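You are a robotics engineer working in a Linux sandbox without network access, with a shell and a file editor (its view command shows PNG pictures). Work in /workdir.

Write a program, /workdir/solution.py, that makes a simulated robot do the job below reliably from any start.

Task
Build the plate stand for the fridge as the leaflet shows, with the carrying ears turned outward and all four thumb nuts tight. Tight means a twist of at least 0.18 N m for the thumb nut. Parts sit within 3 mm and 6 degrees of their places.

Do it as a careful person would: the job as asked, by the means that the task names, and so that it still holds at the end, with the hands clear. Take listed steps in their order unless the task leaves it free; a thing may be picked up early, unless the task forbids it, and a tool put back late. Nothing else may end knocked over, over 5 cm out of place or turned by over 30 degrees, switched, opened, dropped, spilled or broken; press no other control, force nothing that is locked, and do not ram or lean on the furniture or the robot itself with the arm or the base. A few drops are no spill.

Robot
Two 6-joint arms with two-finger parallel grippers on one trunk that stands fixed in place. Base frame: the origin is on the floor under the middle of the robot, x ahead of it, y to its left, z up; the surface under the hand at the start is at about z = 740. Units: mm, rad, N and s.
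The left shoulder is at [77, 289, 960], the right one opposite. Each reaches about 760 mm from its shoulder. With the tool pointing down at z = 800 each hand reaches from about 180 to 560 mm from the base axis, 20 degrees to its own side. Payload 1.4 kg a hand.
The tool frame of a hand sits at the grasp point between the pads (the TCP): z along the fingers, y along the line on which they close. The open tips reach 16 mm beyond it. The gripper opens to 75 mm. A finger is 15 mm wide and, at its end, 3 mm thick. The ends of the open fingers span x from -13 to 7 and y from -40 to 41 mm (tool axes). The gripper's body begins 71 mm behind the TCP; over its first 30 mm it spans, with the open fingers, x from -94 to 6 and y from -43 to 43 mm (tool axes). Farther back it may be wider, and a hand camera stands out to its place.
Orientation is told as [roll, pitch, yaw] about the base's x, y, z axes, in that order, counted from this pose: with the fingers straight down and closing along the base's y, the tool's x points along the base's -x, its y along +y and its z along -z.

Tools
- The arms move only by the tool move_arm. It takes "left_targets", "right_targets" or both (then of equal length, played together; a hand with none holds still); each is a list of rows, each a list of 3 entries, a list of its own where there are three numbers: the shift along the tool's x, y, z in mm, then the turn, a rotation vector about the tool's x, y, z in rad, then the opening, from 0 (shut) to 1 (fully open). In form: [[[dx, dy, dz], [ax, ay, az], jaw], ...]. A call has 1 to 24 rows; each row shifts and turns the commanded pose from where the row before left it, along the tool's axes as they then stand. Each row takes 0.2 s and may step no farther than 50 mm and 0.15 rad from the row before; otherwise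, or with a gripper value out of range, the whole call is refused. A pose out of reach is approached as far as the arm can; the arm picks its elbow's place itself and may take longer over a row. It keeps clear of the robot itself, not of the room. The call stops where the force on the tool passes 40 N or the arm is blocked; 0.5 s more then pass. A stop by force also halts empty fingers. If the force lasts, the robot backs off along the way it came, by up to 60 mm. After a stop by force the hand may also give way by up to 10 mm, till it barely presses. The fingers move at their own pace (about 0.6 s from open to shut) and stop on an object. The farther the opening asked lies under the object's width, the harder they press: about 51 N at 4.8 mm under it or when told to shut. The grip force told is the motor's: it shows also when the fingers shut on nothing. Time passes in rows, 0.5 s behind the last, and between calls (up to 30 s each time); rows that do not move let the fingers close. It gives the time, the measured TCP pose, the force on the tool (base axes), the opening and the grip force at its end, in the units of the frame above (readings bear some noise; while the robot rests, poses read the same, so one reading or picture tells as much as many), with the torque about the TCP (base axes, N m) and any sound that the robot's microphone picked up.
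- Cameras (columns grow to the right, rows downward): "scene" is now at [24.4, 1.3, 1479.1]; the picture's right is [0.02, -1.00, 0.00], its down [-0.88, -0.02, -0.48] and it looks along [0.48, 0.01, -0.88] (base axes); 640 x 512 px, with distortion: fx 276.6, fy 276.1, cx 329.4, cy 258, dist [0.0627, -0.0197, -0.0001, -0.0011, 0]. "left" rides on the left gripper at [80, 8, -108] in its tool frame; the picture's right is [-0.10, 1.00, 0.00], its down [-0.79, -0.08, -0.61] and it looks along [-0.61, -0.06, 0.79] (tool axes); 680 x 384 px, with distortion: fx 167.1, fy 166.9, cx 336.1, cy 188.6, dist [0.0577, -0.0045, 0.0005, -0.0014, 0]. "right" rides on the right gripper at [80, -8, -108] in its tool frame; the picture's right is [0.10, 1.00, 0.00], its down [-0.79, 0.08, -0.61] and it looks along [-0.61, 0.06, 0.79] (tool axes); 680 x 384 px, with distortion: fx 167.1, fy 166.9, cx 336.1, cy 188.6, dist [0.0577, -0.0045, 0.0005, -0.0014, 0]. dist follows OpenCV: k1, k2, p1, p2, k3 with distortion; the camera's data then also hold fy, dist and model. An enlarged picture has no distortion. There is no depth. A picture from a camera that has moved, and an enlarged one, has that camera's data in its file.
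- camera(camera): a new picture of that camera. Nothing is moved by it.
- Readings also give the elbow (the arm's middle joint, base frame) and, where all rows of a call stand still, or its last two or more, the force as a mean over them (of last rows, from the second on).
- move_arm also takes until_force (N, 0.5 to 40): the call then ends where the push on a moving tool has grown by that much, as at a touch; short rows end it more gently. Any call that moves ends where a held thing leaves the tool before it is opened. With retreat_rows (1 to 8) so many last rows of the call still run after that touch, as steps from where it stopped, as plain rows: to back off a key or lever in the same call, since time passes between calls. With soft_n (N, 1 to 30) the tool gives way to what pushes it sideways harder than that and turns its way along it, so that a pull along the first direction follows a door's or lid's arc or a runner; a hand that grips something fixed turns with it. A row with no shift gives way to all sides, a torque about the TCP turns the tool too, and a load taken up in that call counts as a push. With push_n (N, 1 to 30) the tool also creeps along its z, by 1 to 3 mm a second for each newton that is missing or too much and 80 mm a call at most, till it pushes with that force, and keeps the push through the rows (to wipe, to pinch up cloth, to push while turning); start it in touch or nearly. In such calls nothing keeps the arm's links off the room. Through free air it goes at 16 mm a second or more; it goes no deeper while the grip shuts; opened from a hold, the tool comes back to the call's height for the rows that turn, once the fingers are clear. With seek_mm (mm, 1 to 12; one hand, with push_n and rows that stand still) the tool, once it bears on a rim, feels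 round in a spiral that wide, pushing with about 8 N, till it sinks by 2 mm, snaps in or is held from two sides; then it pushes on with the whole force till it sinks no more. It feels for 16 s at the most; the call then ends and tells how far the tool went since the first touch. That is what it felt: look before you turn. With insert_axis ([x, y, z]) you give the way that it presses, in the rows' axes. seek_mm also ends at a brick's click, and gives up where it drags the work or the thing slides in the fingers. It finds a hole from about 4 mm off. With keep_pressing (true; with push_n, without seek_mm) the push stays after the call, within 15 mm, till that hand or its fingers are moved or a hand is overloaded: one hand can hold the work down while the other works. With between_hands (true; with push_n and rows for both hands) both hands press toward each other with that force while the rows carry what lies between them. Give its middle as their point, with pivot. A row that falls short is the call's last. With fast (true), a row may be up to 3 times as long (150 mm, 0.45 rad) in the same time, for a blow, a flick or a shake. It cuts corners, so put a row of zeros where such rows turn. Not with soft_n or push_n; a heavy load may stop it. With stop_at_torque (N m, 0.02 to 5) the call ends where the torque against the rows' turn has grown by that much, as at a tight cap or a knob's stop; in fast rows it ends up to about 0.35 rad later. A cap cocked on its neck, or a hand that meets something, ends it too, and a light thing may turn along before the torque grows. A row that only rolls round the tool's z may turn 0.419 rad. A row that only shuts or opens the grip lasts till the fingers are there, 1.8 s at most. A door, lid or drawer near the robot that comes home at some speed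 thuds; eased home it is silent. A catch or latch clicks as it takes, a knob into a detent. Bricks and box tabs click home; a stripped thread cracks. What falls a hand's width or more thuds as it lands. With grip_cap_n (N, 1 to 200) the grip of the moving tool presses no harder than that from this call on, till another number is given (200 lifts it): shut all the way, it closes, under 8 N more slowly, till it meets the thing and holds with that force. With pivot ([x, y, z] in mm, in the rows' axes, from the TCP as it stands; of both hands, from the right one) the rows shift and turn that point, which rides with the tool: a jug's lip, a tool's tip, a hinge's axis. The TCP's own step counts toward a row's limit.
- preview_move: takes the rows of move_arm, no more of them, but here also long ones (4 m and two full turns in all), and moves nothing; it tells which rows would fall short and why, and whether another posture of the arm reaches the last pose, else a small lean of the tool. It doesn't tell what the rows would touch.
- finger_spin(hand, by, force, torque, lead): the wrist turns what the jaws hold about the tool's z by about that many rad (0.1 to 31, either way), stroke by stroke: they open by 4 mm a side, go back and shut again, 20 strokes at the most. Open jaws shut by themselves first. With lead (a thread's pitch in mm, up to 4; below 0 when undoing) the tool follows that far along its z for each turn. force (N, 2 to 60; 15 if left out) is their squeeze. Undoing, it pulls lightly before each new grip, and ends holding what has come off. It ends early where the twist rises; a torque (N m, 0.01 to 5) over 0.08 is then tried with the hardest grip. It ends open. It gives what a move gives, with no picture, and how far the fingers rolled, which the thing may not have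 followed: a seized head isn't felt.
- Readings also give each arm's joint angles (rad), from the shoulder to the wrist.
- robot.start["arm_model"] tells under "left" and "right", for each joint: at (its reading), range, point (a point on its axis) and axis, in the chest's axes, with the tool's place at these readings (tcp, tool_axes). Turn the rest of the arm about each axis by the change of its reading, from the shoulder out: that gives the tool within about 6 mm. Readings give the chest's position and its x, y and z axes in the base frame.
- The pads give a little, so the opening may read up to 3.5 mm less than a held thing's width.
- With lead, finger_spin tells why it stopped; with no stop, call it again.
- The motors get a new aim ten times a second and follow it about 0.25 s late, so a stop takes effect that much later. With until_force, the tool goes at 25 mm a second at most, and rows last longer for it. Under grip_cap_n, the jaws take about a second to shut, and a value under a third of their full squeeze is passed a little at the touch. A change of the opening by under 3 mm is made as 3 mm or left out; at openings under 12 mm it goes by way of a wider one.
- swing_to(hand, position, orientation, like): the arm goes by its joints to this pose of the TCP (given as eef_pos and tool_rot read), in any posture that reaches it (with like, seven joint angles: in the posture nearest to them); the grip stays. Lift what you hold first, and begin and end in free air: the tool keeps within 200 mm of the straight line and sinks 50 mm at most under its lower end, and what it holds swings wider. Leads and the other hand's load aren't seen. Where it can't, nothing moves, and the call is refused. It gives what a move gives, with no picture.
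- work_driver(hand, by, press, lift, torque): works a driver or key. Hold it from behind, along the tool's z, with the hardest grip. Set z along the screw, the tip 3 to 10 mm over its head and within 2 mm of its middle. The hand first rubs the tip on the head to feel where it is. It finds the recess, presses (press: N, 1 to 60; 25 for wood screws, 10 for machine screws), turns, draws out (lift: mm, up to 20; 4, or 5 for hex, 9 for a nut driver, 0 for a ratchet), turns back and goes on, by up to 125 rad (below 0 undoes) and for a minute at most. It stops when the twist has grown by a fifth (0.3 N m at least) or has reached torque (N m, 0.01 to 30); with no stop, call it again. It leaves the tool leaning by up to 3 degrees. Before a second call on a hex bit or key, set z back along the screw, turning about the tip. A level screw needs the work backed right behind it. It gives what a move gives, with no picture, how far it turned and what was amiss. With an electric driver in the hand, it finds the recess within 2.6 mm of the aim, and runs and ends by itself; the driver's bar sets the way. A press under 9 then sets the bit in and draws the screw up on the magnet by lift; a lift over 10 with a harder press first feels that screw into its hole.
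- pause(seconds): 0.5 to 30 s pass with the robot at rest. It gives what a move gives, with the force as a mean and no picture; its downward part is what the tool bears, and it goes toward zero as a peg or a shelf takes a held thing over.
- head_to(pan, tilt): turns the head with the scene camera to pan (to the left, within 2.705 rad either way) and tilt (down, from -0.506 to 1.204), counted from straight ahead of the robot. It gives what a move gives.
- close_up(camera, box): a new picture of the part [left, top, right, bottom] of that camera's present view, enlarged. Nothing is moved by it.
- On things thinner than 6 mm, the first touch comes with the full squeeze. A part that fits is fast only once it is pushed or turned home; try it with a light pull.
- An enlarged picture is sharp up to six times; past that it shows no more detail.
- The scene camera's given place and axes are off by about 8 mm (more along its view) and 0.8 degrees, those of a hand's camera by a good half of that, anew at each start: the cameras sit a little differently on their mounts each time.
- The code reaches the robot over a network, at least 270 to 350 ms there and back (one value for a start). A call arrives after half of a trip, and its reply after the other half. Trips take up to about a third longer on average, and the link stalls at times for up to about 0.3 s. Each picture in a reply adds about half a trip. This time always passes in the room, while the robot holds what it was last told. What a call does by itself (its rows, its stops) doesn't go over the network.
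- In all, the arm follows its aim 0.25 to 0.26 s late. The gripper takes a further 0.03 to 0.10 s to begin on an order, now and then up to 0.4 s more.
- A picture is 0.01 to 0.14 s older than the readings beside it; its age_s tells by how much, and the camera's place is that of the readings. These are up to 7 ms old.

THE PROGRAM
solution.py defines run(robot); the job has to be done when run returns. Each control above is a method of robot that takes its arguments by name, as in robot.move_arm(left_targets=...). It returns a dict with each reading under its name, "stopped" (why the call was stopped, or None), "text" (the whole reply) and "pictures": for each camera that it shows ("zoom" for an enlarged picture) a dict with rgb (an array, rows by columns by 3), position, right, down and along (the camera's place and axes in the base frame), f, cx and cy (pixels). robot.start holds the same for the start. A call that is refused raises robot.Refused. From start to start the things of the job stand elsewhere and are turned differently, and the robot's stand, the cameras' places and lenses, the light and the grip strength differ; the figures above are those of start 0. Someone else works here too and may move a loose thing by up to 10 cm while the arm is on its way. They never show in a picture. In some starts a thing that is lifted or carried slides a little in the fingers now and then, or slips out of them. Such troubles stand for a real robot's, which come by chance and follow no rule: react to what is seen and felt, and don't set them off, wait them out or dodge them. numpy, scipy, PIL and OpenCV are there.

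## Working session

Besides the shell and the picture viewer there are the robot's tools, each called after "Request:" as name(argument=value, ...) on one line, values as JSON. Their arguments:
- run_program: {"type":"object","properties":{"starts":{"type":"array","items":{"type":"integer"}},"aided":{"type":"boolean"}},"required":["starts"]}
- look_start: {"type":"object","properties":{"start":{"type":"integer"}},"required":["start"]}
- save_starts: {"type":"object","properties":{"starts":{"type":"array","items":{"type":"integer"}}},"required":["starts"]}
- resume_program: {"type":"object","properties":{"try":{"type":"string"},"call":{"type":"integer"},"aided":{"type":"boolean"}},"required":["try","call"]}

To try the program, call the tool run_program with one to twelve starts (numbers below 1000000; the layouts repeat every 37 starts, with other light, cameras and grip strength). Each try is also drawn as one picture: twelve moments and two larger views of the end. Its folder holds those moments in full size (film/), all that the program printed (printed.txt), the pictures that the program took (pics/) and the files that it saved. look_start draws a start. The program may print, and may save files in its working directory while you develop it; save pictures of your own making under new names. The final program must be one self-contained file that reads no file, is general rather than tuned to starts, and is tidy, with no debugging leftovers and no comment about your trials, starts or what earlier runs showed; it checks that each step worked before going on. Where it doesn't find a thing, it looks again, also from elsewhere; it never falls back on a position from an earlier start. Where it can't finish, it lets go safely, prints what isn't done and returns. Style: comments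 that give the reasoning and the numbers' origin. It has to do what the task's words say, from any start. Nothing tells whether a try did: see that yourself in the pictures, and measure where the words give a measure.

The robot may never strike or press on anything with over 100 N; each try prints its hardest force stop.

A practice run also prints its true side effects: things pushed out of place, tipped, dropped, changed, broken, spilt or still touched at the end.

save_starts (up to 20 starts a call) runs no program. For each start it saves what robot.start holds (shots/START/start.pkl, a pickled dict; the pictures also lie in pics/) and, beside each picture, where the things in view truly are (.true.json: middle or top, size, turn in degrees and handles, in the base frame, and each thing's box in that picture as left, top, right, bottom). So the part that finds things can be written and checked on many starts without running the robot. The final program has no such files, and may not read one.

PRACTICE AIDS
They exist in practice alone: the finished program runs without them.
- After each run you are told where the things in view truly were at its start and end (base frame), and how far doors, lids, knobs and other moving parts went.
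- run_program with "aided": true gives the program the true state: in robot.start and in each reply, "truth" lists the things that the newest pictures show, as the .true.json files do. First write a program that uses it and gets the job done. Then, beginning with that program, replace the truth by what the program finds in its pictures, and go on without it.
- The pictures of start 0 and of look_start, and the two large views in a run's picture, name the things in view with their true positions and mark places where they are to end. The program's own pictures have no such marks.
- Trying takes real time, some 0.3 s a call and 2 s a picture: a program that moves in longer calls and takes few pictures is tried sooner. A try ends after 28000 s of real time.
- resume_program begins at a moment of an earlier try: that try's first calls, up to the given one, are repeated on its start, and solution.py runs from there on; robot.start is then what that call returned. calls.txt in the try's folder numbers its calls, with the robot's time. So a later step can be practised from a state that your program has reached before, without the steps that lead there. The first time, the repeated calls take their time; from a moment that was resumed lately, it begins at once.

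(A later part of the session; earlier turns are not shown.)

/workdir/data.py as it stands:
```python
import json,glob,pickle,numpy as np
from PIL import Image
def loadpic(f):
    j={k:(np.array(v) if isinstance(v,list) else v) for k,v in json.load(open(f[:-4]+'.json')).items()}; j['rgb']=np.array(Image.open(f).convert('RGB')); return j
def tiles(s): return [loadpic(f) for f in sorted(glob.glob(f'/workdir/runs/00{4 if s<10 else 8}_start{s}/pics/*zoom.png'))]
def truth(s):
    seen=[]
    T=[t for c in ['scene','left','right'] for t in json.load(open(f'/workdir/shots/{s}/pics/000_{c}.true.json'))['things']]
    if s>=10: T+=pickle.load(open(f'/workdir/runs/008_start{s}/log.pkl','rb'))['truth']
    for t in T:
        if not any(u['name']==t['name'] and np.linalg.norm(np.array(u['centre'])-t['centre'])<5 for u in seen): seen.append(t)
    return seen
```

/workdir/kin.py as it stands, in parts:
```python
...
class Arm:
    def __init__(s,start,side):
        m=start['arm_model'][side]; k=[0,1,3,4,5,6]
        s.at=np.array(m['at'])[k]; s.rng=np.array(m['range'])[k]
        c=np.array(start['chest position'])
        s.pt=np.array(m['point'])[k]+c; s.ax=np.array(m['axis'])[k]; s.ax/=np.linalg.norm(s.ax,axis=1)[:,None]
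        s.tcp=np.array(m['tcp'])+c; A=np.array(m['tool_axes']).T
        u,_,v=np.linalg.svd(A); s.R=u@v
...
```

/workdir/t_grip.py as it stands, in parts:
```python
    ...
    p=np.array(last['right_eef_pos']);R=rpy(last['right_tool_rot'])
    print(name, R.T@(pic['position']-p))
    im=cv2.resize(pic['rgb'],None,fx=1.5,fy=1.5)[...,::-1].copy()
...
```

View /workdir/tmp/a.png

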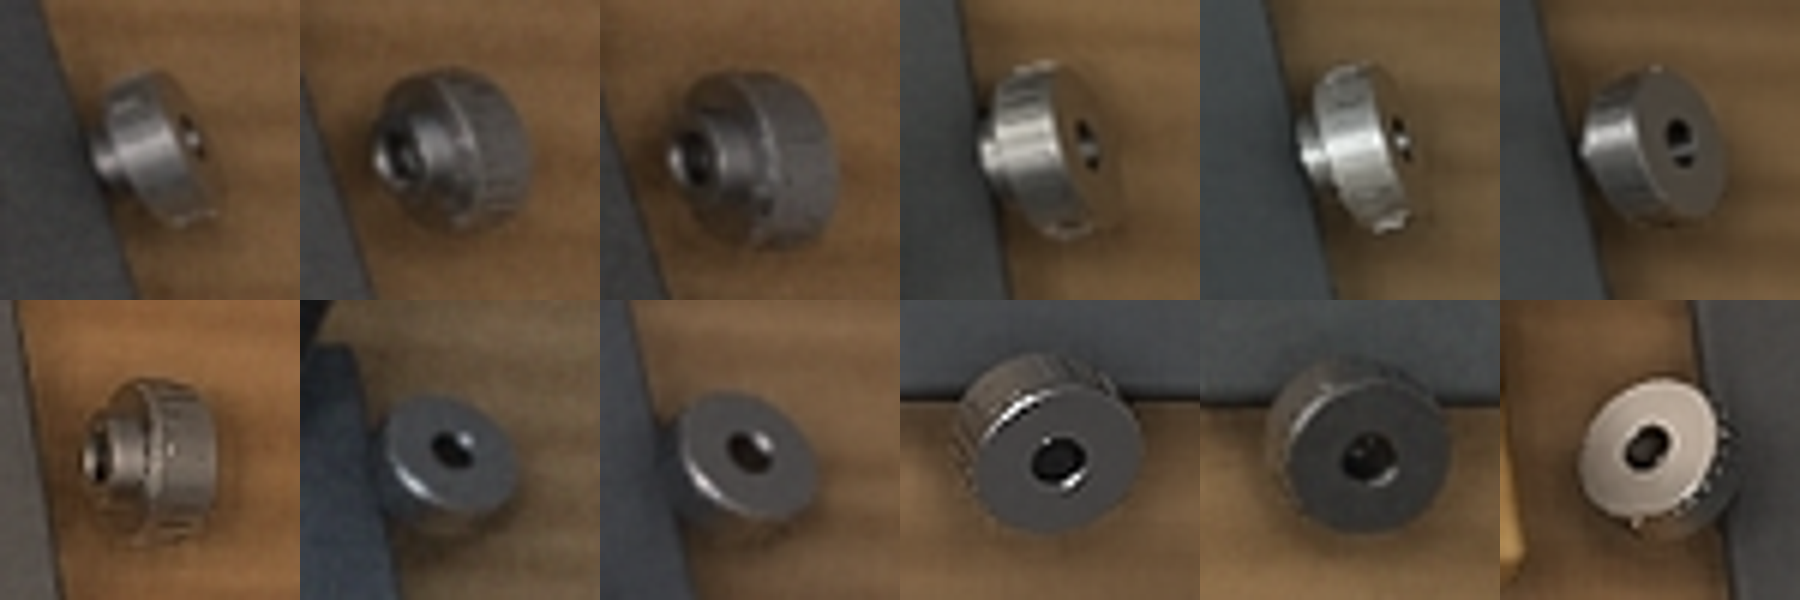

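```bash
mkdir -p /workdir/p; cd /workdir/p; cat > 10_geometry.py <<'E'
"""Builds the plate stand: ring, short sleeves, bars, long sleeves, bars, ears, thumb nuts.

Parts are found by fitting their outlines in the pictures. A small planner picks arm and grip
for each of them, with a stop to change the grip where no single one will do. Just over its
place, the part and the stand are measured in the same hand picture, so that the arm's own
errors drop out. Units are mm, rad and N; a pose is a 4 x 4 matrix.
"""
import itertools
import re

import cv2
import numpy as np
from scipy.spatial import ConvexHull
from scipy.spatial.transform import Rotation

# ---------------------------------------------------------------------------------- geometry

TABLE = 740.0
SIDES = {"left": 1.0, "right": -1.0}
UP = np.array([0.0, 0.0, 1.0])
DOWN = np.diag([-1.0, 1.0, -1.0, 1.0])  # the tool with its fingers straight down
norm = np.linalg.norm


def unit(v):
    return np.asarray(v, float) / norm(v, axis=-1, keepdims=True)


def shift(x=0.0, y=0.0, z=0.0):
    T = np.eye(4)
    T[:3, 3] = x, y, z
    return T


def turn(axis, angle):
    """Turn about coordinate axis 0, 1 or 2; an array of angles gives an array of poses."""
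    angle = np.asarray(angle, float)
    T = np.tile(np.eye(4), angle.shape + (1, 1))
    i, j = (axis + 1) % 3, (axis + 2) % 3
    T[..., i, i] = T[..., j, j] = np.cos(angle)
    T[..., j, i] = np.sin(angle)
    T[..., i, j] = -np.sin(angle)
    return T


def inv(T):
    out = T.copy()
    out[..., :3, :3] = np.swapaxes(T[..., :3, :3], -1, -2)
    out[..., :3, 3] = -(out[..., :3, :3] @ T[..., :3, 3:])[..., 0]
    return out


def put(T, points):
    """Points (n, 3) moved by one pose or by each of an array of poses."""
    moved = np.asarray(points, float) @ np.swapaxes(T[..., :3, :3], -1, -2)
    return moved + (T[..., None, :3, 3] if moved.ndim > 1 else T[:3, 3])


def twist(x):
    """Pose from a shift x[:3] and a rotation vector x[3:]."""
    T = shift(*x[:3])
    T[:3, :3] = cv2.Rodrigues(np.array(x[3:], float))[0]
    return T


def untwist(T):
    return np.r_[T[:3, 3], Rotation.from_matrix(T[:3, :3]).as_rotvec()]


def angle_between(A, B):
    return norm(untwist(inv(A) @ B)[3:])


def tilt_of(T):
    return np.arccos(np.clip(T[2, 2], -1, 1))


def yaw_of(T):
    return np.arctan2(T[1, 0], T[0, 0])


def around(count):
    return np.arange(count) * 2 * np.pi / count


# -------------------------------------------------------------------------------- kinematics
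# Link lengths and joint ranges are those of robot.start["arm_model"], in closed form.

LOW = np.array([-2.583, -1.536, 0.035, -1.536, 0.035, -2.059])
HIGH = np.array([3.019, 2.059, 3.054, 1.536, 3.107, 2.059])
UPPER_ARM, FOREARM, WRIST_LINK = 264.0, np.hypot(245, 60), 74.05
STRAIGHT = np.arctan2(60, 245)  # the elbow's reading when the arm is stretched
TCP = np.array([44.0, 0.0, 166.3])  # from the wrist point, in tool axes
FLANGE = turn(1, np.pi / 2) @ shift(*TCP)


def links(sign, q):
    """Frames of the elbow, the wrist's pitch joint, the wrist point and the tool."""
    q = np.moveaxis(q, -1, 0)
    shoulder = shift(60, 300 * sign, 960) @ turn(2, -sign * q[0]) @ shift(20) @ turn(1, q[1])
    elbow = shoulder @ shift(z=UPPER_ARM) @ turn(1, q[2] - np.pi / 2)
    pitch = elbow @ shift(245, 0, 60) @ turn(1, q[3])
    wrist = pitch @ shift(WRIST_LINK)
    tool = wrist @ turn(2, sign * (q[4] - np.pi / 2)) @ turn(0, -sign * q[5]) @ FLANGE
    return elbow, pitch, wrist, tool


def forward(sign, q):
    return links(sign, q)[3]


def inverse(sign, T):
    """Joint angles (elbow up) for one tool pose or an array of them; NaN where out of reach."""
    w = T[..., :3, 3] - T[..., :3, :3] @ TCP - [60, 300 * sign, 960]
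    azimuth = np.arctan2(w[..., 1], w[..., 0])
    L = turn(2, -azimuth) @ T
    lean = np.arcsin(np.clip(L[..., 1, 2], -1, 1))
    pitch = np.arctan2(-L[..., 2, 2], L[..., 0, 2])
    M = turn(2, -lean) @ turn(1, -pitch) @ L
    x = np.hypot(w[..., 0], w[..., 1]) - 20 - WRIST_LINK * np.cos(pitch)
    h = w[..., 2] + WRIST_LINK * np.sin(pitch)
    c = (x * x + h * h - UPPER_ARM ** 2 - FOREARM ** 2) / (2 * UPPER_ARM * FOREARM)
    bend = np.arccos(np.where(abs(c) < 1, c, np.nan))
    lift = np.arctan2(x, h) - np.arctan2(FOREARM * np.sin(bend), UPPER_ARM + FOREARM * np.cos(bend))
    elbow = bend + STRAIGHT
    return np.stack([-sign * azimuth, lift, elbow, pitch - lift - elbow + np.pi / 2,
                     np.pi / 2 + sign * lean, -sign * np.arctan2(M[..., 2, 1], M[..., 1, 1])], -1)


def slack(q):
    """How far a posture keeps from the joints' ends and from a stretched elbow (rad)."""
    ends = np.minimum(q - LOW, HIGH - q).min(-1)
    return np.nan_to_num(np.minimum(ends, (q[..., 2] - STRAIGHT - 0.25) / 2), nan=-1)


E
cat > 20_shapes.py <<'E'
# ------------------------------------------------------------------------------------ shapes
# A body is a list of boxes and tubes. Each tells its edges as seen from an eye (points,
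# tangents), what it hides, and a core: balls that fill it, for colour checks and collisions.

def circle(centre, radius, step):
    a = around(max(10, int(2 * np.pi * radius / step)))
    out = np.column_stack([np.cos(a), np.sin(a), 0 * a])
    return np.add(centre, radius * out), np.cross(UP, out), out


def spread(lo, hi, step):
    """The middles of pieces about one step long from lo to hi."""
    n = max(1, int((hi - lo) / step))
    return lo + (np.arange(n) + 0.5) * (hi - lo) / n


class Hull:
    """The convex solid round some corners."""

    def __init__(self, corners):
        self.corners = np.array(corners, float)
        self.planes = np.unique(ConvexHull(self.corners).equations.round(6), axis=0)

    def hides(self, eye, points, grow):
        rate = (points - eye) @ self.planes[:, :3].T
        t = (grow - self.planes @ np.r_[eye, 1]) / np.where(abs(rate) < 1e-9, 1e-9, rate)
        return np.where(rate <= -1e-9, t, 0).max(1).clip(0) < np.where(rate > -1e-9, t, 1).min(1).clip(None, 1)


class Box(Hull):
    def __init__(self, lo, hi, colour="", holes=()):
        super().__init__(list(itertools.product(*zip(lo, hi))))
        self.lo, self.hi, self.colour, self.holes = np.array(lo, float), np.array(hi, float), colour, holes
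        self.ball = r = (self.hi - self.lo).min() / 2
        rows = [np.linspace(a + r, b - r, 1 + int(np.ceil((b - a - 2 * r) / max(2 * r, 9)))) for a, b in zip(lo, hi)]
        self.core = np.array(list(itertools.product(*rows)))

    def edges(self, eye, step):
        for a in range(3):
            b, c = (a + 1) % 3, (a + 2) % 3
            along = spread(self.lo[a], self.hi[a], step)
            for (vb, sb), (vc, sc) in itertools.product(*[((self.lo[k], -1), (self.hi[k], 1)) for k in (b, c)]):
                if (eye[b] - vb) * sb > 0 or (eye[c] - vc) * sc > 0:
                    points = np.empty((len(along), 3))
                    points[:, a], points[:, b], points[:, c] = along, vb, vc
                    yield points, np.tile(np.eye(3)[a], (len(along), 1))
        for x, y, r in self.holes:
            yield circle((x, y, self.hi[2] if eye[2] > self.hi[2] else self.lo[2]), r, step / 2)[:2]


class Tube:
    """Upright round thing. `rims` names the ends (-1 foot, 1 top) that show as an edge."""

    def __init__(self, z0, z1, radius, bore=0.0, colour="", at=(0, 0), rims=(-1, 1)):
        self.at, self.z0, self.z1, self.radius, self.bore = np.array(at, float), z0, z1, radius, bore
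        self.colour, self.rims = colour, rims
        self.corners = np.vstack([circle((*at, z), radius, radius / 3)[0] for z in (z0, z1)])
        if radius < 10:
            self.ball = radius
            ends = min(radius / 2, (z1 - z0) / 2)
            heights = np.linspace(z0 + ends, z1 - ends, 1 + int((z1 - z0) / max(radius, 7)))
            self.core = np.array([(*at, z) for z in heights])
        else:
            self.ball = min(radius - bore, z1 - z0) / 2
            heights = np.unique([z0 + self.ball, z1 - self.ball])
            self.core = np.vstack([circle((*at, z), radius - self.ball, 9)[0] for z in heights])

    def edges(self, eye, step):
        away = eye[:2] - self.at
        if norm(away) > self.radius:
            z = spread(self.z0, self.z1, step)
            for a in np.arctan2(away[1], away[0]) + np.arccos(self.radius / norm(away)) * np.array([1, -1]):
                side = self.at + self.radius * np.array([np.cos(a), np.sin(a)])
                yield np.column_stack([np.tile(side, (len(z), 1)), z]), np.tile(UP, (len(z), 1))
        for end in self.rims:
            z = self.z1 if end > 0 else self.z0
            points, tangents, out = circle((*self.at, z), self.radius, min(step, self.radius / 3))
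            facing = (eye[2] - z) * end > 0
            seen = facing | (((eye - points) * out).sum(1) > 0)
            yield points[seen], tangents[seen]
            if self.bore and facing:
                yield circle((*self.at, z), self.bore, min(step, self.bore / 3))[:2]

    def hides(self, eye, points, grow):
        ray, e = points - eye, eye[:2] - self.at
        a, b = (ray[:, :2] ** 2).sum(1) + 1e-12, ray[:, :2] @ e

        def inside(r):
            w = np.sqrt(np.maximum(b * b - a * (e @ e - r * r), 0))
            return (-b - w) / a, (-b + w) / a

        dz = np.where(abs(ray[:, 2]) < 1e-9, 1e-9, ray[:, 2])
        ta, tb = (self.z0 - grow - eye[2]) / dz, (self.z1 + grow - eye[2]) / dz
        t0, t1 = inside(self.radius + grow)
        t0, t1 = np.maximum(t0, np.minimum(ta, tb)).clip(0), np.minimum(t1, np.maximum(ta, tb)).clip(None, 1)
        if self.radius < 50 or not self.bore:
            return t0 < t1
        u0, u1 = inside(self.bore - grow)
        return (t0 < t1) & ~((u0 <= t0) & (u1 >= t1))


def balls(body, X):
    """The core of a body at pose X as rows of x, y, z, radius."""
    return np.vstack([np.column_stack([put(X, s.core), np.full(len(s.core), s.ball)]) for s in body])


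# The hand in tool axes. Tip and body sizes are given with the robot; the fingers' flare and
# the camera on its stalk were measured in pictures of the hand. A finger's y counts from its
# inner face.
TIP = 16.0
FINGER = [Hull([(x, y, z) for z, back, thick in rows for x in (back, 7) for y in (0, thick)])
          for rows in (((TIP, -7, 3), (-10, -22, 9)), ((-10, -22, 9), (-35, -52, 20)),
                       ((-35, -52, 20), (-52, -94, 29), (-62, -94, 29)))]
PALM = [Box((-94, -43, -105), (6, 43, -62)), Box((-75, -31, -150), (-13, 31, -105)),
        Box((-13, -16, -126), (76, 16, -112)), Box((71, -22, -135), (104, 22, -102))]
MIRROR = np.diag([1.0, -1.0, 1.0, 1.0])


def hand_at(T, opening):
    """The hand as a list of (body, pose)."""
    return [(PALM[:2], T), (FINGER, T @ shift(y=opening / 2)), (FINGER, T @ MIRROR @ shift(y=opening / 2))]


# ------------------------------------------------------------------------------------- parts
# All sizes were measured in enlarged pictures. A part's origin is the middle of its underside
# as it sits in the stand; the stand's is on the table under the middle of the board.

class Grip:
    """A way to hold a part: the tool's pose in the part's frame, and the width that is held.

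    The pads' middle, 7 mm short of the tips, comes to `point`. `pitch` tips the tool about the
    closing line (above 0: the camera goes down), `lean` about the part's x.
    """

    def __init__(self, point, width, pitch=0, lean=0, flip=False, cost=0.0, final=True):
        self.pose = (shift(*point) @ turn(2, np.pi * flip) @ turn(0, np.radians(lean))
                     @ turn(1, -np.radians(pitch)) @ DOWN @ shift(z=7 - TIP))
        self.width, self.final = width, final
        self.cost = cost + (pitch / 45) ** 2 + abs(lean) / 5


class Kind:
    """A kind of part. `same` lists turns that change nothing, `rests` how it may lie."""

    def __init__(self, name, body, same, rests, grips, holes=((0, 0),)):
        self.name, self.body, self.same, self.rests, self.grips = name, body, np.array(same), rests, grips
        self.holes = np.array([(x, y, 0.0) for x, y in holes])
        self.corners = np.vstack([s.corners for s in body])
        self.middle = (self.corners.min(0) + self.corners.max(0)) / 2
        self.size = norm(self.corners - self.middle, axis=1).max()
        self.round = len(self.same) > 2

    def centre(self, X):
        return put(X, self.middle)

    def bottom(self, X):
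        return put(X, self.corners)[:, 2].min()

    def resting(self, R, xy, floor):
        """The pose with turn R that has its middle over xy and its lowest point on the floor."""
        return shift(*(xy[:2] - self.centre(R)[:2]), floor - self.bottom(R)) @ R


def tipped(axis, degrees, count):
    return list(turn(2, around(count)) @ turn(axis, np.radians(degrees)))


def sleeve(name, length, colour):
    over = shift(z=length) @ turn(1, np.pi)
    grips = [Grip((0, 0, z), 18, pitch, cost=cost) for z, cost in ((length - 15, 0), (length / 2, 0.5))
             for pitch in (-25, -12, 0, 15, 28, 40, 50, 60, 75, 90)]
    return Kind(name, [Tube(0, length, 9, 4.7, colour)], [*turn(2, around(24)), *(turn(2, around(24)) @ over)],
                [np.eye(4)] + tipped(1, 90, 24)[:12], grips)


ROD_X, ROD_Y, ROD_TOP, BOARD_TOP, BOSS_TOP = 120.0, 45.0, 192.0, 16.0, 21.2
RODS = [(x * ROD_X, y * ROD_Y) for x in (1, -1) for y in (1, -1)]
HOLE = 4.8  # radius of the holes in bars and ears

STAND = Kind("base", [Box((-134.7, -74.5, 5), (134.7, 74.5, BOARD_TOP), "pine"),
                      Tube(BOARD_TOP, BOSS_TOP, 50.6, 0, "grey")]
             + [Tube(*size, at=rod, rims=rims) for rod in RODS
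                for size, rims in (((BOARD_TOP, ROD_TOP - 1, 3.9), ()), ((ROD_TOP - 1, ROD_TOP, 3.3), (1,)))],
             turn(2, around(2)), tipped(0, 0, 120)[:60], [])
RING = Kind("ring", [Tube(0, 14, 60, 52, "green")], [*turn(2, around(24)), *(turn(2, around(24)) @ shift(z=14) @ turn(1, np.pi))],
            [np.eye(4)], [Grip((0, 56, 14), 8, pitch, flip=flip) for flip in (0, 1) for pitch in (0, 15)])
SHORT = sleeve("short sleeve", 58, "white")
LONG = sleeve("long sleeve", 78, "black")
BAR = Kind("bar", [Box((-135, -12, 0), (135, 12, 10), "pine", [(x, 0, HOLE) for x in (ROD_X, -ROD_X)]),
                   Box((-50.3, -6.6, 10), (50.3, 6.6, 11), "green")],
           turn(2, around(2)), [R for roll in (0, 180, 90) for R in tipped(0, roll, 120)[:120 if roll == 90 else 60]],
           [Grip((x, 0, 8.5), 24, pitch, lean, cost=abs(x) / 50, final=abs(x) < 50 and not lean)
            for x in (0, 20, -20, 55, -55, 95, -95) for pitch in (-25, -12, 0, 12, 25, 42)
            for lean in ((0, 7, -7, 14, -14) if abs(x) != 20 else (0,))],
           [(ROD_X, 0), (-ROD_X, 0)])
EAR = Kind("ear", [Box((-57, -12, 0), (57, 12, 4), "green", [(x, 0, HOLE) for x in (ROD_Y, -ROD_Y)]),
                   Box((-24, 12, 0), (24, 28.3, 4), "green"), Box((-24, 28.3, 0), (24, 32, 15.5), "green")],
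           [np.eye(4)], tipped(0, 0, 60) + tipped(0, 164, 60),
           [Grip((x, y, 6), width, pitch, flip=flip, cost=cost) for flip in (0, 1) for pitch in (-20, 0, 15, 28, 40)
            for x, y, width, cost in ((0, 10, 44, 0), (12, 10, 44, 0.5), (-12, 10, 44, 0.5))],
           [(ROD_Y, 0), (-ROD_Y, 0)])
NUT = Kind("thumb nut", [Tube(6, 15, 13.1, 4.35, "grey"), Tube(0, 6, 7.5, 4.35, "grey", rims=(-1,))],
           turn(2, around(24)),
           [np.eye(4), turn(1, np.pi)] + [R for tilt, n in ((22, 8), (45, 12), (68, 16), (90, 16)) for R in tipped(1, tilt, n)],
           [Grip((0, 0, 10.5), 26.5, pitch, final=pitch == 0) for pitch in (-45, -30, -15, 0, 15, 30, 45, 58)])
KIT = {RING: 1, SHORT: 4, BAR: 4, LONG: 4, EAR: 2, NUT: 4}

# The leaflet's steps 2 to 8: the kind of part, and its places in the stand's frame. Each layer
# lies on the one before. An ear's lip is on its +y side, which has to point away from the middle.
LOWER_BARS = BOARD_TOP + 58
UPPER_BARS = LOWER_BARS + 10 + 78
STEPS = [(RING, [shift(z=BOARD_TOP)]),
         (SHORT, [shift(*rod, BOARD_TOP) for rod in RODS]),
         (BAR, [shift(0, y, LOWER_BARS) for y in (ROD_Y, -ROD_Y)]),
         (LONG, [shift(*rod, LOWER_BARS + 10) for rod in RODS]),
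         (BAR, [shift(0, y, UPPER_BARS) for y in (ROD_Y, -ROD_Y)]),
         (EAR, [shift(end * ROD_X, 0, UPPER_BARS + 10) @ turn(2, -end * np.pi / 2) for end in (1, -1)]),
         (NUT, [shift(*rod, UPPER_BARS + 14) for rod in RODS])]


E
cat > 30_vision.py <<'E'
# ------------------------------------------------------------------------------------ vision

def log_colours(rgb):
    """Per pixel: log red/green, log green/blue, log brightness. Light only shifts these."""
    L = np.log(cv2.GaussianBlur(rgb.astype(np.float32), (0, 0), 1.0) + 4)
    return np.dstack([L[..., 0] - L[..., 1], L[..., 1] - L[..., 2], L.mean(2)])


def table_colour(rgb):
    """The colour of the table, the largest orange thing in view; it serves as white balance."""
    F = log_colours(rgb)
    return np.median(F[(F[..., 0] > 0.12) & (F[..., 1] > 0.18)], axis=0)


def ramp(value, zero, one):
    return np.clip((value - zero) / (one - zero), 0, 1).astype(np.float32)


def frame_of(picture):
    u, _, v = np.linalg.svd(np.column_stack([picture[k] for k in ("right", "down", "along")]))
    T = shift(*picture["position"])
    T[:3, :3] = u @ v
    return T


class Fit:
    """A fitted pose X, the share of its outline that lies on edges, and what the picture says
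    about it: `info` is the inverse covariance of a small twist of `frame`."""

    def __init__(self, X, good=0.0, count=0, info=None, frame=None):
        self.X, self.good, self.count, self.info, self.frame = X, good, count, info, frame


class View:
    """An undistorted picture with the camera's pose, and all that is measured in it."""

    # Brightness and two colour differences: pine on the table differs in colour only.
    MIX = np.array([[0.33, 0.34, 0.33], [1.6, -1.6, 0], [0.6, 0.6, -1.2]], np.float32)

    def __init__(self, picture, camera, white, screens=()):
        self.rgb, self.camera, self.screens = picture["rgb"], camera, list(screens)
        self.f, self.c = picture["f"], np.array([picture["cx"], picture["cy"]])
        self.size = np.array(self.rgb.shape[1::-1])
        # The root evens out edge strength between light and dark things.
        soft = cv2.GaussianBlur(self.rgb.astype(np.float32), (0, 0), 0.8)
        self.image = 20 * np.sqrt(soft + 8) @ self.MIX.T
        self.free = np.ones(self.rgb.shape[:2], np.float32)
        for body, X in self.screens:
            self.free[self.silhouette(body, X, 2)] = 0
        self.colours = self.classify(white)
        self.strength = None

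    def classify(self, white):
        """How much each pixel looks like each material (0 to 1). The limits lie half way
        between the materials' measured colours, counted from that of the table."""
        red, yellow, light = np.moveaxis(log_colours(self.rgb) - white, 2, 0)
        wood = ramp(red, -0.14, -0.08) * ramp(yellow, -0.18, -0.10) * ramp(red, 0.2, 0.12)
        if wood.mean() > 0.05:
            light = light - np.clip(np.median(light[wood > 0.5]), -0.3, 0.3)
        green = ramp(red, -0.40, -0.52)
        grey = ramp(yellow, -0.12, -0.20) * (1 - green)
        maps = dict(wood=wood, green=green, grey=grey, pine=wood * ramp(yellow, 0.03, 0.10),
                    white=grey * ramp(light, -0.12, 0.15), black=ramp(light, -0.7, -1.0) * (1 - green))
        return {name: m * self.free for name, m in maps.items()}

    def pixels(self, points):
        local = put(inv(self.camera), points)
        return self.c + self.f * local[..., :2] / np.maximum(local[..., 2:], 1.0)

    def ground(self, pixels, height):
        """Where the rays through the pixels meet the level plane at that height."""
        rays = np.insert((np.asarray(pixels) - self.c) / self.f, 2, 1, axis=-1) @ self.camera[:3, :3].T
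        return self.camera[:3, 3] + rays * (height - self.camera[2, 3]) / np.minimum(rays[..., 2:], -1e-3)

    def scale(self, point):
        """Pixels per mm at a point."""
        return self.f / max(put(inv(self.camera), point)[2], 20.0)

    def inside(self, pixels, rim=4):
        return ((pixels >= rim) & (pixels < self.size - 1 - rim)).all(-1)

    def read(self, image, pixels):
        u = np.clip(np.round(pixels), 0, self.size - 1).astype(int)
        return image[u[..., 1], u[..., 0]]

    def silhouette(self, body, X, grow=0):
        mask = np.zeros(self.rgb.shape[:2], np.uint8)
        for solid in body:
            u = np.clip(self.pixels(put(X, solid.corners)), -5000, 5000)
            if body is RING.body:
                for rim in np.split(u, 2):
                    cv2.polylines(mask, [np.int32(rim)], True, 1, 1 + int(16 * self.scale(X[:3, 3])))
            else:
                cv2.fillConvexPoly(mask, cv2.convexHull(np.int32(np.round(u))), 1)
        return cv2.dilate(mask, np.ones((2 * grow + 1,) * 2)) > 0

    def hidden(self, points, things, grow):
        out = np.zeros(len(points), bool)
        for body, X in things:
            back = np.linalg.inv(X)
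            eye, local = put(back, self.camera[:3, 3]), put(back, points)
            for solid in body:
                out |= solid.hides(eye, local, grow)
        return out

    def outline(self, things, others=(), gap=5):
        """Visible edge points of things [(body, pose)], `gap` pixels apart: where they are, their
        pixels, and the edge's normals in the picture."""
        points, tangents = [], []
        for body, X in things:
            eye = put(inv(X), self.camera[:3, 3])
            step = gap / self.scale(put(X, body[0].corners.mean(0)))
            P, T = map(np.vstack, zip(*[e for solid in body for e in solid.edges(eye, step)]))
            points.append(put(X, P))
            tangents.append(T @ X[:3, :3].T)
        P, T = np.vstack(points), np.vstack(tangents)
        keep = self.inside(self.pixels(P))
        P, T = P[keep], T[keep]
        keep = ~self.hidden(P, things, -0.15) & ~self.hidden(P, [*self.screens, *others], 0.8)
        P, T = P[keep], T[keep]
        u = self.pixels(P)
        t = self.pixels(P + 0.01 * T) - u
        return P, u, t[:, ::-1] * [1, -1] / (norm(t, axis=1, keepdims=True) + 1e-12)

    def seek(self, u, n, width):
        """The offset along each normal to the likeliest edge, and a weight for it."""
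        steps = np.arange(-width - 2, width + 3)
        profile = 0
        for aside in (-2, 0, 2):
            grid = np.float32(u[:, None] + steps[:, None] * n[:, None] + aside * (n[:, ::-1] * [1, -1])[:, None])
            profile = profile + cv2.remap(self.image, grid, None, cv2.INTER_LINEAR, borderMode=cv2.BORDER_REPLICATE)
        slope = norm(profile[:, 2:] - profile[:, :-2], axis=2) / 6
        mid, steps = slope[:, 1:-1], steps[2:-2]
        peak = (mid >= slope[:, :-2]) & (mid > slope[:, 2:])
        j = (np.sqrt(mid) * peak * np.exp(-0.5 * (steps / (0.8 * width)) ** 2)).argmax(1)
        i = np.arange(len(u))
        a, b, c = slope[i, j], slope[i, j + 1], slope[i, j + 2]
        offset = steps[j] + peak[i, j] * 0.5 * (a - c) / np.minimum(a - 2 * b + c, -1e-6)
        return offset, peak[i, j] * ramp(b, 1.2, 5)

    def fit(self, parts, X, sigma, prior=None, axes=np.eye(4), others=(), widths=(6, 4, 3, 2, 2)):
        """Moves X till the outline of the rigid group `parts` [(body, pose in X)] lies on edges.

        `sigma` is how far it is expected from `prior`: three shifts and three turns along `axes`.
        """
        prior = X if prior is None else prior
        frame = axes.copy()
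        frame[:3, 3] = put(prior @ parts[0][1], parts[0][0][0].corners.mean(0))
        stiff = np.diag(1 / np.square(sigma))
        for width in widths:
            P, u, n = self.outline([(body, X @ Y) for body, Y in parts], others)
            if len(P) < 12:
                return Fit(X)
            offset, weight = self.seek(u, n, width)
            Q = put(inv(self.camera), P)
            pull = self.f / Q[:, 2:] * np.column_stack([n, -(n * Q[:, :2] / Q[:, 2:]).sum(1)])
            pull = pull @ self.camera[:3, :3].T @ frame[:3, :3]
            J = np.hstack([pull, np.cross(put(inv(frame), P), pull)])
            gone, x = untwist(inv(frame) @ X @ inv(prior) @ frame), np.zeros(6)
            for noise in np.array([0.6, 0.45, 0.3]) * width:
                w = weight / (1 + ((offset - J @ x) / noise) ** 2) ** 2 / max(noise, 1) ** 2
                info = J.T @ (J * w[:, None])
                x = np.linalg.solve(info + stiff, J.T @ (w * offset) - stiff @ gone)
            X = frame @ twist(x) @ inv(frame) @ X
        near = max(0.8, 0.3 * self.scale(frame[:3, 3]))  # bevels move an edge by some 0.3 mm
        good = np.mean((abs(offset - J @ x) < near) * ramp(weight, 0.05, 0.3))
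        return Fit(X, good, len(P), info, frame)

    def paint(self, things, others=()):
        """Pixels that the things' cores fall on, by colour."""
        solids = [([solid], X) for body, X in things for solid in body]
        out = {}
        for i, ((solid,), X) in enumerate(solids):
            if solid.colour:
                P = put(X, solid.core[::1 + len(solid.core) // 40])
                rest = [s for j, s in enumerate(solids) if j != i and s[0][0].colour != solid.colour]
                u = self.pixels(P[~self.hidden(P, [*rest, *self.screens, *others], 0.5)])
                out.setdefault(solid.colour, []).extend(u[self.inside(u)])
        return {colour: np.array(u) for colour, u in out.items() if u}

    def coloured(self, things, others=()):
        """The share of the things' area that has the right colour, by the worst of their colours."""
        shares = [self.read(self.colours[c], u).mean() for c, u in self.paint(things, others).items() if len(u) > 2]
        return min(shares, default=0.0)

    def slide(self, things, reach, others=()):
        """The shift in pixels, up to `reach`, at which outline and colours match best, and how well."""
        if self.strength is None:
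            soft = cv2.GaussianBlur(self.image, (0, 0), 0.8)
            gx, gy = (cv2.Sobel(soft, -1, d, 1 - d, scale=1 / 8) for d in (1, 0))
            M = np.array([norm(gx * np.cos(a) + gy * np.sin(a), axis=2) for a in around(16)[:8]])
            M = np.sqrt(np.minimum(M / 10, 1)) * self.free
            self.strength = [cv2.GaussianBlur(np.float32(m), (0, 0), 1.0) for m in (M - 0.7 * M.mean(0)).clip(0) * 2]

        def mean_crop(images, pixels):
            total = np.zeros((2 * reach + 1,) * 2, np.float32)
            for image, (x, y) in zip(images, np.round(pixels).astype(int) - reach):
                crop = image[max(y, 0):y + 2 * reach + 1, max(x, 0):x + 2 * reach + 1]
                total[max(-y, 0):max(-y, 0) + crop.shape[0], max(-x, 0):max(-x, 0) + crop.shape[1]] += crop
            return total / len(pixels)

        _, u, n = self.outline(things, others, gap=7)
        if len(u) < 12:
            return 0.0, np.zeros(2)
        bins = np.round(np.arctan2(n[:, 1], n[:, 0]) * 8 / np.pi).astype(int) % 8
        score = mean_crop([self.strength[k] for k in bins], u)
        paint = self.paint(things, others)
        for colour, u in paint.items():
            score += 0.5 / len(paint) * mean_crop(itertools.repeat(self.colours[colour]), u)
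        y, x = np.unravel_index(score.argmax(), score.shape)
        return score[y, x], np.array([x, y]) - reach

    def match(self, kind, guesses, reach, sigma, others=(), extra=(), keep=3):
        """The best fit of a resting part, from guesses that may be `reach` mm off sideways."""
        parts = [(kind.body, np.eye(4)), *extra]
        tried = []
        for X in guesses:
            centre = kind.centre(X)
            pixels = int(min(reach * self.scale(centre), 150))
            score, step = self.slide([(body, X @ Y) for body, Y in parts], pixels, others)
            tried.append((score, shift(*(self.ground(self.pixels(centre) + step, centre[2]) - centre)) @ X))
        fits = [self.fit(parts, X, sigma, others=others) for _, X in sorted(tried, key=lambda t: -t[0])[:keep]]
        for fit in fits:
            fit.colour = self.coloured([(body, fit.X @ Y) for body, Y in parts], others)
        return max(fits, key=lambda fit: fit.good + 0.5 * fit.colour)


E
cat > ../build.sh <<'E'
#!/bin/sh
cd /workdir; cat p/[1-9]*.py "$@" > ${OUT:-solution.py}
E
chmod +x ../build.sh; cd ..; cat > dev.py <<'E'
import glob,time,pickle,sys
for _f in sorted(glob.glob('/workdir/p/[1-9]*.py')): exec(compile(open(_f).read(),_f,'exec'))
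from data import *
np.set_printoptions(precision=2,suppress=True,linewidth=170)
def draw(v,things,im=None,col=(0,255,0),others=(),k=1):
    if im is None: im=cv2.resize(v.rgb,None,fx=k,fy=k,interpolation=cv2.INTER_CUBIC)[...,::-1].copy()
    for u in v.outline(things,others,gap=3)[1]: cv2.circle(im,tuple(np.round((u+.5)*k-.5).astype(int)),0 if k==1 else 1,col,-1)
    return im
def grid(ims,cols,f,scale=1):
    h=max(i.shape[0] for i in ims);w=max(i.shape[1] for i in ims); M=np.zeros((h*((len(ims)+cols-1)//cols),w*cols,3),np.uint8)
    for n,i in enumerate(ims): M[n//cols*h:n//cols*h+i.shape[0],n%cols*w:n%cols*w+i.shape[1]]=i
    cv2.imwrite(f,M if scale==1 else cv2.resize(M,None,fx=scale,fy=scale,interpolation=cv2.INTER_AREA))
E
python3 - <<'E'
exec(open('/workdir/dev.py').read())
g={}; exec(open('src/k0.py').read(),g)
rng=np.random.default_rng(0); Q=rng.uniform(LOW*.3,HIGH*.6,(5,6)); Q[:,2]=1.5;Q[:,4]=1.2
for s in SIDES:
    T=forward(SIDES[s],Q); print(np.abs(T[0,:3,3]-g['fk'](s,Q[0])[0]).max(),np.abs(T[0,:3,:3]-g['fk'](s,Q[0])[1]).max(),np.abs(inverse(SIDES[s],T)-Q).max())
for k in [STAND,*KIT]: print(k.name,len(balls(k.body,np.eye(4))),len(k.grips),len(k.rests))
E
```

```text
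8.526512829121202e-14 2.220446049250313e-16 4.440892098500626e-16
8.526512829121202e-14 2.220446049250313e-16 4.440892098500626e-16
base 491 0 60
ring 78 4 1
short sleeve 7 20 13
bar 120 162 240
long sleeve 9 20 13
ear 92 30 120
thumb nut 21 8 54
```

```bash
cd /workdir; cat > p/40_survey.py <<'E'
# ------------------------------------------------------------------------------------ survey

MAT = 8.0  # thickness of the kit's mats, and again the height of the rails on them
LYING = (15, 15, 2, 0.12, 0.12, 0.1)  # how far a resting part may be from its guess (mm, rad)
LEVEL = (20, 20, 10, 0.03, 0.03, 0.1)  # the same for the stand, seen by a camera that is a little off


class Part:
    def __init__(self, kind, X, good=1.0):
        self.kind, self.X, self.good = kind, X, good
        self.failed = []  # where the tool was in grips that came to nothing

    @property
    def centre(self):
        return self.kind.centre(self.X)

    @property
    def thing(self):
        return self.kind.body, self.X


class Chart:
    """The table from above in 5 mm cells: where it is bare, where it ends, where the leaflet is."""

    def __init__(self, views):
        self.x, self.y = np.arange(150, 900, 5.0), np.arange(-800, 850, 5.0)
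        cells = np.dstack([*np.meshgrid(self.x, self.y, indexing="ij"), np.full((len(self.x), len(self.y)), TABLE)])
        maps = {}
        for colour in ("wood", "pine", "white"):
            seen = [v.read(v.colours[colour], u) * v.inside(u) for v in views for u in [v.pixels(cells)]]
            maps[colour] = np.uint8(np.max(seen, axis=0) > 0.5)
        self.wood = maps["wood"]
        rows = self.y[self.wood.sum(0) > 25]
        self.sides = rows.min(), rows.max()
        # The leaflet is the one large white thing; the near edge of its outline is where it stands.
        card = cv2.morphologyEx(maps["white"], cv2.MORPH_OPEN, np.ones((3, 13)))
        card[:, (self.y < self.sides[0] + 40) | (self.y > self.sides[1] - 40)] = 0
        card[self.x < 450] = 0
        _, labels, stats, _ = cv2.connectedComponentsWithStats(cv2.morphologyEx(card, cv2.MORPH_CLOSE, np.ones((9, 3))))
        self.leaflet = None
        if len(stats) > 1 and stats[1:, 4].max() > 600:
            card = labels == 1 + stats[1:, 4].argmax()
            front = np.where(card.any(0), self.x[card.argmax(0)], np.inf)
            foot = np.flatnonzero(front < np.median(front[np.isfinite(front)]) + 40)
            line = cv2.fitLine(np.float32(np.column_stack([self.y[foot], front[foot]])), cv2.DIST_FAIR, 3, 0.01, 0.01)[:, 0]
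            self.leaflet = np.array([(line[3] + (y - line[2]) * line[1] / line[0], y) for y in self.y[foot[[0, -1]]]])

    def on_table(self, xy):
        """Whether points lie where a part can be: on the table and not behind the leaflet."""
        x, y = xy[..., 0], xy[..., 1]
        inside = (x > 150) & (x < 800) & (y > self.sides[0]) & (y < self.sides[1])
        if self.leaflet is not None:
            (x0, y0), (x1, y1) = self.leaflet
            inside &= ~((y > y0) & (y < y1) & (x > x0 + (x1 - x0) * (y - y0) / (y1 - y0)))
        return inside

    def bare(self, points):
        i = np.clip(np.round((points[..., 0] - self.x[0]) / 5).astype(int), 0, len(self.x) - 1)
        j = np.clip(np.round((points[..., 1] - self.y[0]) / 5).astype(int), 0, len(self.y) - 1)
        return self.wood[i, j] > 0


def floor_under(view, kind, X, stand):
    """The height on which a part probably lies, by what shows round its foot."""
    centre = kind.centre(X)
    if stand is not None:
        x, y, _ = put(inv(stand), centre)
        if abs(x) < 135 and abs(y) < 75:
            return TABLE + (BOSS_TOP if np.hypot(x, y) < 50 else BOARD_TOP)
    core = balls(kind.body, X)
    core = core[core[:, 2] - core[:, 3] < kind.bottom(X) + 8]
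    rim = np.vstack([circle((x, y, kind.bottom(X)), r + 5, 10)[0] for x, y, _, r in core[::1 + len(core) // 12]])
    u = view.pixels(rim)
    u = u[~view.read(view.silhouette(kind.body, X, 1), u)]
    wood = view.read(view.colours["wood"], u).mean() if len(u) else 0.5
    return TABLE + ramp(wood, 0.85, 0.3) * MAT * (2 if kind in (BAR, EAR) else 1)


def seed_map(view, colour, scale):
    """Peaks where a part of that colour may be."""
    if colour != "grey":
        return view.colours[colour].copy()
    # A steel nut is hardly lighter than the mat, but it has edges that run every way.
    gx, gy = (cv2.Sobel(view.image, -1, d, 1 - d, scale=1 / 8).clip(-8, 8) for d in (1, 0))
    xx, xy, yy = (cv2.GaussianBlur((a * b).sum(2), (0, 0), 8 * scale) for a, b in ((gx, gx), (gx, gy), (gy, gy)))
    weaker = (xx + yy) / 2 - np.hypot((xx - yy) / 2, xy)
    return np.sqrt(weaker.clip(0)) / 2 * ramp(cv2.GaussianBlur(view.colours["grey"], (0, 0), 5 * scale), 0.2, 0.5)


# By colour: which kinds it may show (with the rests in which it does), over what radius it is
# averaged to find them (mm), and the least peak that is worth a try.
SEEDS = (("green", ((RING, slice(None)), (BAR, slice(60)), (EAR, slice(None))), 4, 0.5),
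         ("black", ((LONG, slice(None)),), 5, 0.6),
         ("white", ((SHORT, slice(None)),), 4, 0.5),
         ("pine", ((BAR, slice(60, None)),), 7, 0.6),
         ("grey", ((NUT, slice(None)),), 2, 0.45))


def search(view, chart, stand, known, lane=(-900, 900)):
    """The loose parts in a view, between two values of y, other than the things already known."""
    grid = np.dstack(np.meshgrid(*map(np.arange, view.size)))
    ground = view.ground(grid, TABLE + 12)
    open_ = chart.on_table(ground) & (ground[..., 1] > lane[0]) & (ground[..., 1] < lane[1])
    scale = view.scale(view.ground(view.size / 2, TABLE))
    known, found = list(known), []
    for body, X in known:
        open_ &= ~view.silhouette(body, X, 1 + int(2 * scale))
    for colour, kinds, radius, least in SEEDS:
        rest = seed_map(view, colour, scale) * open_
        for _ in range(14):
            peaks = cv2.GaussianBlur(rest, (0, 0), radius * scale)
            _, height, _, seed = cv2.minMaxLoc(peaks)
            if height < least:
                break
            tries = []
            for kind, which in kinds:
                guesses = [kind.resting(R, np.zeros(2), TABLE + 6) for R in kind.rests[which]]
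                guesses = [shift(*view.ground(seed, kind.centre(X)[2])[:2]) @ X for X in guesses]
                reach = 55 if colour == "green" and kind is BAR else kind.size
                tries.append((view.match(kind, guesses, reach, LYING, known), kind))
            fit, kind = max(tries, key=lambda t: t[0].good + t[0].colour)
            covered = view.silhouette(kind.body, fit.X, 1 + int(2 * scale))
            if fit.good > 0.45 and fit.colour > 0.5 and covered[seed[::-1]]:
                # One view can't tell near from high: slide it along the ray onto what it lies on.
                centre = kind.centre(fit.X)
                lift = floor_under(view, kind, fit.X, stand) - kind.bottom(fit.X)
                X = shift(*(view.ground(view.pixels(centre), centre[2] + lift) - centre)) @ fit.X
                found.append(Part(kind, X, fit.good))
                known.append(found[-1].thing)
                open_ &= ~covered
                rest[covered] = 0
            cv2.circle(rest, seed, int((18 if colour == "grey" else 4 * radius) * scale), 0, -1)
    return found


def find_stand(view, seated):
    """The stand, with the parts that are in it, anywhere in a view."""
    scale = view.scale(view.ground(view.size / 2, TABLE))
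    peaks = cv2.GaussianBlur(view.colours["pine"], (0, 0), 50 * scale)
    best = None
    for _ in range(3):
        seed = cv2.minMaxLoc(peaks)[3]
        guesses = [shift(*view.ground(seed, TABLE + BOARD_TOP)[:2], TABLE) @ R for R in STAND.rests]
        if seated:
            guesses += [X @ turn(2, np.pi) for X in guesses]
        fit = view.match(STAND, guesses, 110, LEVEL, extra=seated)
        if best is None or fit.good > best.good:
            best = fit
        if best.good > 0.6:
            break
        cv2.circle(peaks, seed, int(120 * scale), 0, -1)
    return best


E
cat > t_survey.py <<'E'
exec(open('/workdir/dev.py').read())
NAMES={'plate ring':RING,'plate bar':BAR,'carrying ear':EAR,'short sleeve':SHORT,'long sleeve':LONG,'thumb nut':NUT}
out={}
for s in map(int,sys.argv[1:]):
    t0=time.time(); P=tiles(s); white=table_colour(P[1]['rgb']); tr=truth(s)
    v=View(P[1],frame_of(P[1]),white); f=find_stand(v,[])
    t=[t for t in tr if t['name']=='plate stand base'][0]; B=shift(*t['centre'][:2],TABLE)@turn(2,np.radians(t['yaw']))
    if angle_between(B,f.X)>1.5: B=B@turn(2,np.pi)
    f=v.fit([(STAND.body,np.eye(4))],f.X,LEVEL,widths=(3,2,2))
    C=B@inv(f.X); V=[View(p,C@frame_of(p),white) for p in P]; t1=time.time()
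    chart=Chart(V); parts=[]
    for v,lane in zip(V,((170,900),(-110,170),(-900,-110))):
        parts+=search(v,chart,B,[(STAND.body,B)]+[p.thing for p in parts],lane)
    print(s,'stand %.2f'%f.good,'t %.1f %.1f'%(t1-t0,time.time()-t1),chart.sides,None if chart.leaflet is None else chart.leaflet.round().ravel())
    for n,k in NAMES.items():
        mine=[p for p in parts if p.kind is k]; T=[t for t in tr if t['name']==n]; txt=''
        for p in mine:
            d=[p.centre-t['centre'] for t in T]; d=min(d,key=norm) if d else np.ones(3)*99
            txt+=' | %.2f T%d '%(p.good,np.degrees(tilt_of(p.X)))+('%.0f,%.0f,%.0f'%tuple(d) if norm(d)<25 else '@%.0f,%.0f'%tuple(p.centre[:2]))
        print('  ','!!' if len(mine)!=KIT[k] else '  ',k.name[:5],txt)
    ims=[draw(v,[(STAND.body,B)]+[p.thing for p in parts],col=(0,0,255)) for v in V]; grid(ims,3,f'tmp/sv{s}.png')
    pickle.dump((B,[(p.kind.name,p.X,p.good) for p in parts],chart.__dict__),open(f'tmp/sv{s}.pkl','wb'))
E
python3 t_survey.py 0 14 19
```

```text
0 stand 0.86 t 3.8 61.0 (np.float64(-630.0), np.float64(565.0)) [ 655. -210.  655.  160.]
      ring  | 0.94 T0 1,-1,0
      bar  | 0.94 T2 -2,-3,5 | 0.88 T2 -2,-9,4 | 0.90 T4 -6,-8,9 | 0.82 T1 1,3,-1
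      ear  | 0.83 T2 -1,-1,1 | 0.69 T1 -0,-1,1
   !! short  | 0.62 T87 @655,127 | 0.62 T93 @655,-123 | 0.70 T86 @775,144 | 0.63 T94 @774,-265 | 0.73 T92 @665,-236 | 0.94 T1 1,-1,0 | 0.92 T93 -0,0,3 | 0.87 T2 1,0,0 | 0.86 T1 0,0,0
      long   | 0.85 T1 1,-0,0 | 0.87 T0 1,-0,0 | 0.87 T0 1,-0,0 | 0.89 T0 1,-0,0
   !! thumb  | 0.86 T83 @501,172 | 0.59 T56 @576,224 | 0.56 T53 @476,418 | 0.49 T70 @252,394 | 0.60 T96 @578,180 | 0.65 T62 @535,432 | 0.59 T91 @281,359 | 0.57 T83 @567,178 | 0.69 T50 @560,401 | 0.65 T82 @450,166 | 0.66 T97 @397,161 | 0.77 T97 @304,151 | 0.71 T51 @648,44 | 0.73 T97 @292,150 | 0.56 T82 @374,158 | 0.59 T57 @647,-80 | 0.78 T86 @753,163 | 0.69 T56 @646,13 | 0.65 T57 @646,51 | 0.72 T86 @712,157 | 0.67 T87 @672,151 | 0.81 T1 @463,-219 | 0.66 T52 @549,-230 | 0.59 T76 @229,-411 | 0.78 T52 @544,-293 | 0.69 T52 @541,-346 | 0.77 T52 @538,-403 | 0.57 T75 @242,-215 | 0.64 T48 @646,-182 | 0.59 T66 @532,-432 | 0.52 T65 @492,-431 | 0.68 T2 @424,-274
14 stand 0.79 t 3.8 75.9 (np.float64(-630.0), np.float64(565.0)) [ 606. -220.  590.  210.]
      ring  | 0.89 T0 -2,-0,1
      bar  | 0.93 T3 -1,-4,6 | 0.93 T3 -1,-4,6 | 0.86 T2 -3,-5,6 | 0.94 T3 -1,-3,6
      ear  | 0.82 T9 -1,-1,4 | 0.72 T12 -0,0,1
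   !! short  | 0.55 T86 @702,193 | 0.62 T86 @594,169 | 0.52 T91 @597,65 | 0.72 T89 -0,-0,1 | 0.91 T0 -1,-1,0 | 0.86 T1 -1,-1,0 | 0.86 T2 -1,-2,0 | 0.62 T96 @664,-199
      long   | 0.86 T1 -1,-1,0 | 0.82 T1 -1,-1,0 | 0.89 T1 -1,-1,0 | 0.86 T1 -1,-1,0
   !! thumb  | 0.70 T63 @396,415 | 0.73 T63 @340,408 | 0.78 T67 @399,380 | 0.70 T67 @346,373 | 0.53 T70 @269,302 | 0.64 T62 @282,398 | 0.50 T51 @476,194 | 0.75 T81 @267,176 | 0.62 T82 @477,165 | 0.70 T97 @422,159 | 0.69 T97 @371,154 | 0.66 T97 @307,145 | 0.58 T58 @594,-35 | 0.64 T58 @592,6 | 0.62 T50 @592,-86 | 0.62 T82 @267,140 | 0.82 T83 @196,147 | 0.80 T55 @593,-27 | 0.72 T53 @425,-448 | 0.57 T42 @337,-465 | 0.55 T66 @237,-468 | 0.66 T55 @499,-226 | 0.75 T22 @212,-254 | 0.75 T55 @497,-346 | 0.74 T55 @497,-293 | 0.76 T55 @497,-400 | 0.65 T85 @610,-215
19 stand 0.41 t 6.7 106.3 (np.float64(-490.0), np.float64(710.0)) [ 548. -105.  587.  290.]
      ring  | 0.73 T0 -8,7,1
   !! bar  | 0.95 T4 5,-4,0
      ear  | 0.77 T2 7,-5,1 | 0.66 T2 1,-2,11
   !! short  | 0.49 T84 @723,283 | 0.66 T82 @578,245 | 0.83 T2 -3,1,0 | 0.80 T2 -4,1,0 | 0.61 T95 @565,122 | 0.79 T87 @566,57 | 0.60 T86 @569,177 | 0.68 T91 @544,-113 | 0.89 T2 -8,2,0 | 0.83 T3 -5,-1,0 | 0.56 T89 @802,-175 | 0.75 T93 @664,-136 | 0.80 T91 @710,-104 | 0.62 T92 @598,-124
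      long   | 0.71 T2 -5,1,0 | 0.78 T2 -8,0,0 | 0.82 T2 -7,0,0 | 0.81 T2 -6,0,0
   !! thumb  | 0.52 T62 @343,309 | 0.71 T64 @470,528 | 0.69 T51 @203,565 | 0.64 T56 @488,302 | 0.50 T68 @471,540 | 0.67 T50 @364,560 | 0.66 T100 @193,513 | 0.74 T63 @349,362 | 0.65 T69 @396,300 | 0.67 T50 @417,557 | 0.76 T20 @203,-90 | 0.61 T23 @292,-77 | 0.49 T58 @611,-103 | 0.75 T47 @689,-100 | 0.70 T94 @200,-65 | 0.71 T50 @550,8 | 0.64 T20 @359,-114 | 0.84 T54 @559,77 | 0.71 T53 @562,-96 | 0.86 T46 @711,-101 | 0.60 T65 @698,-115 | 0.52 T44 @773,-159 | 0.65 T58 @181,-465 | 0.70 T54 @491,-247 | 0.47 T69 @446,-280 | 0.73 T68 @481,-281 | 0.95 T75 @168,-292
```

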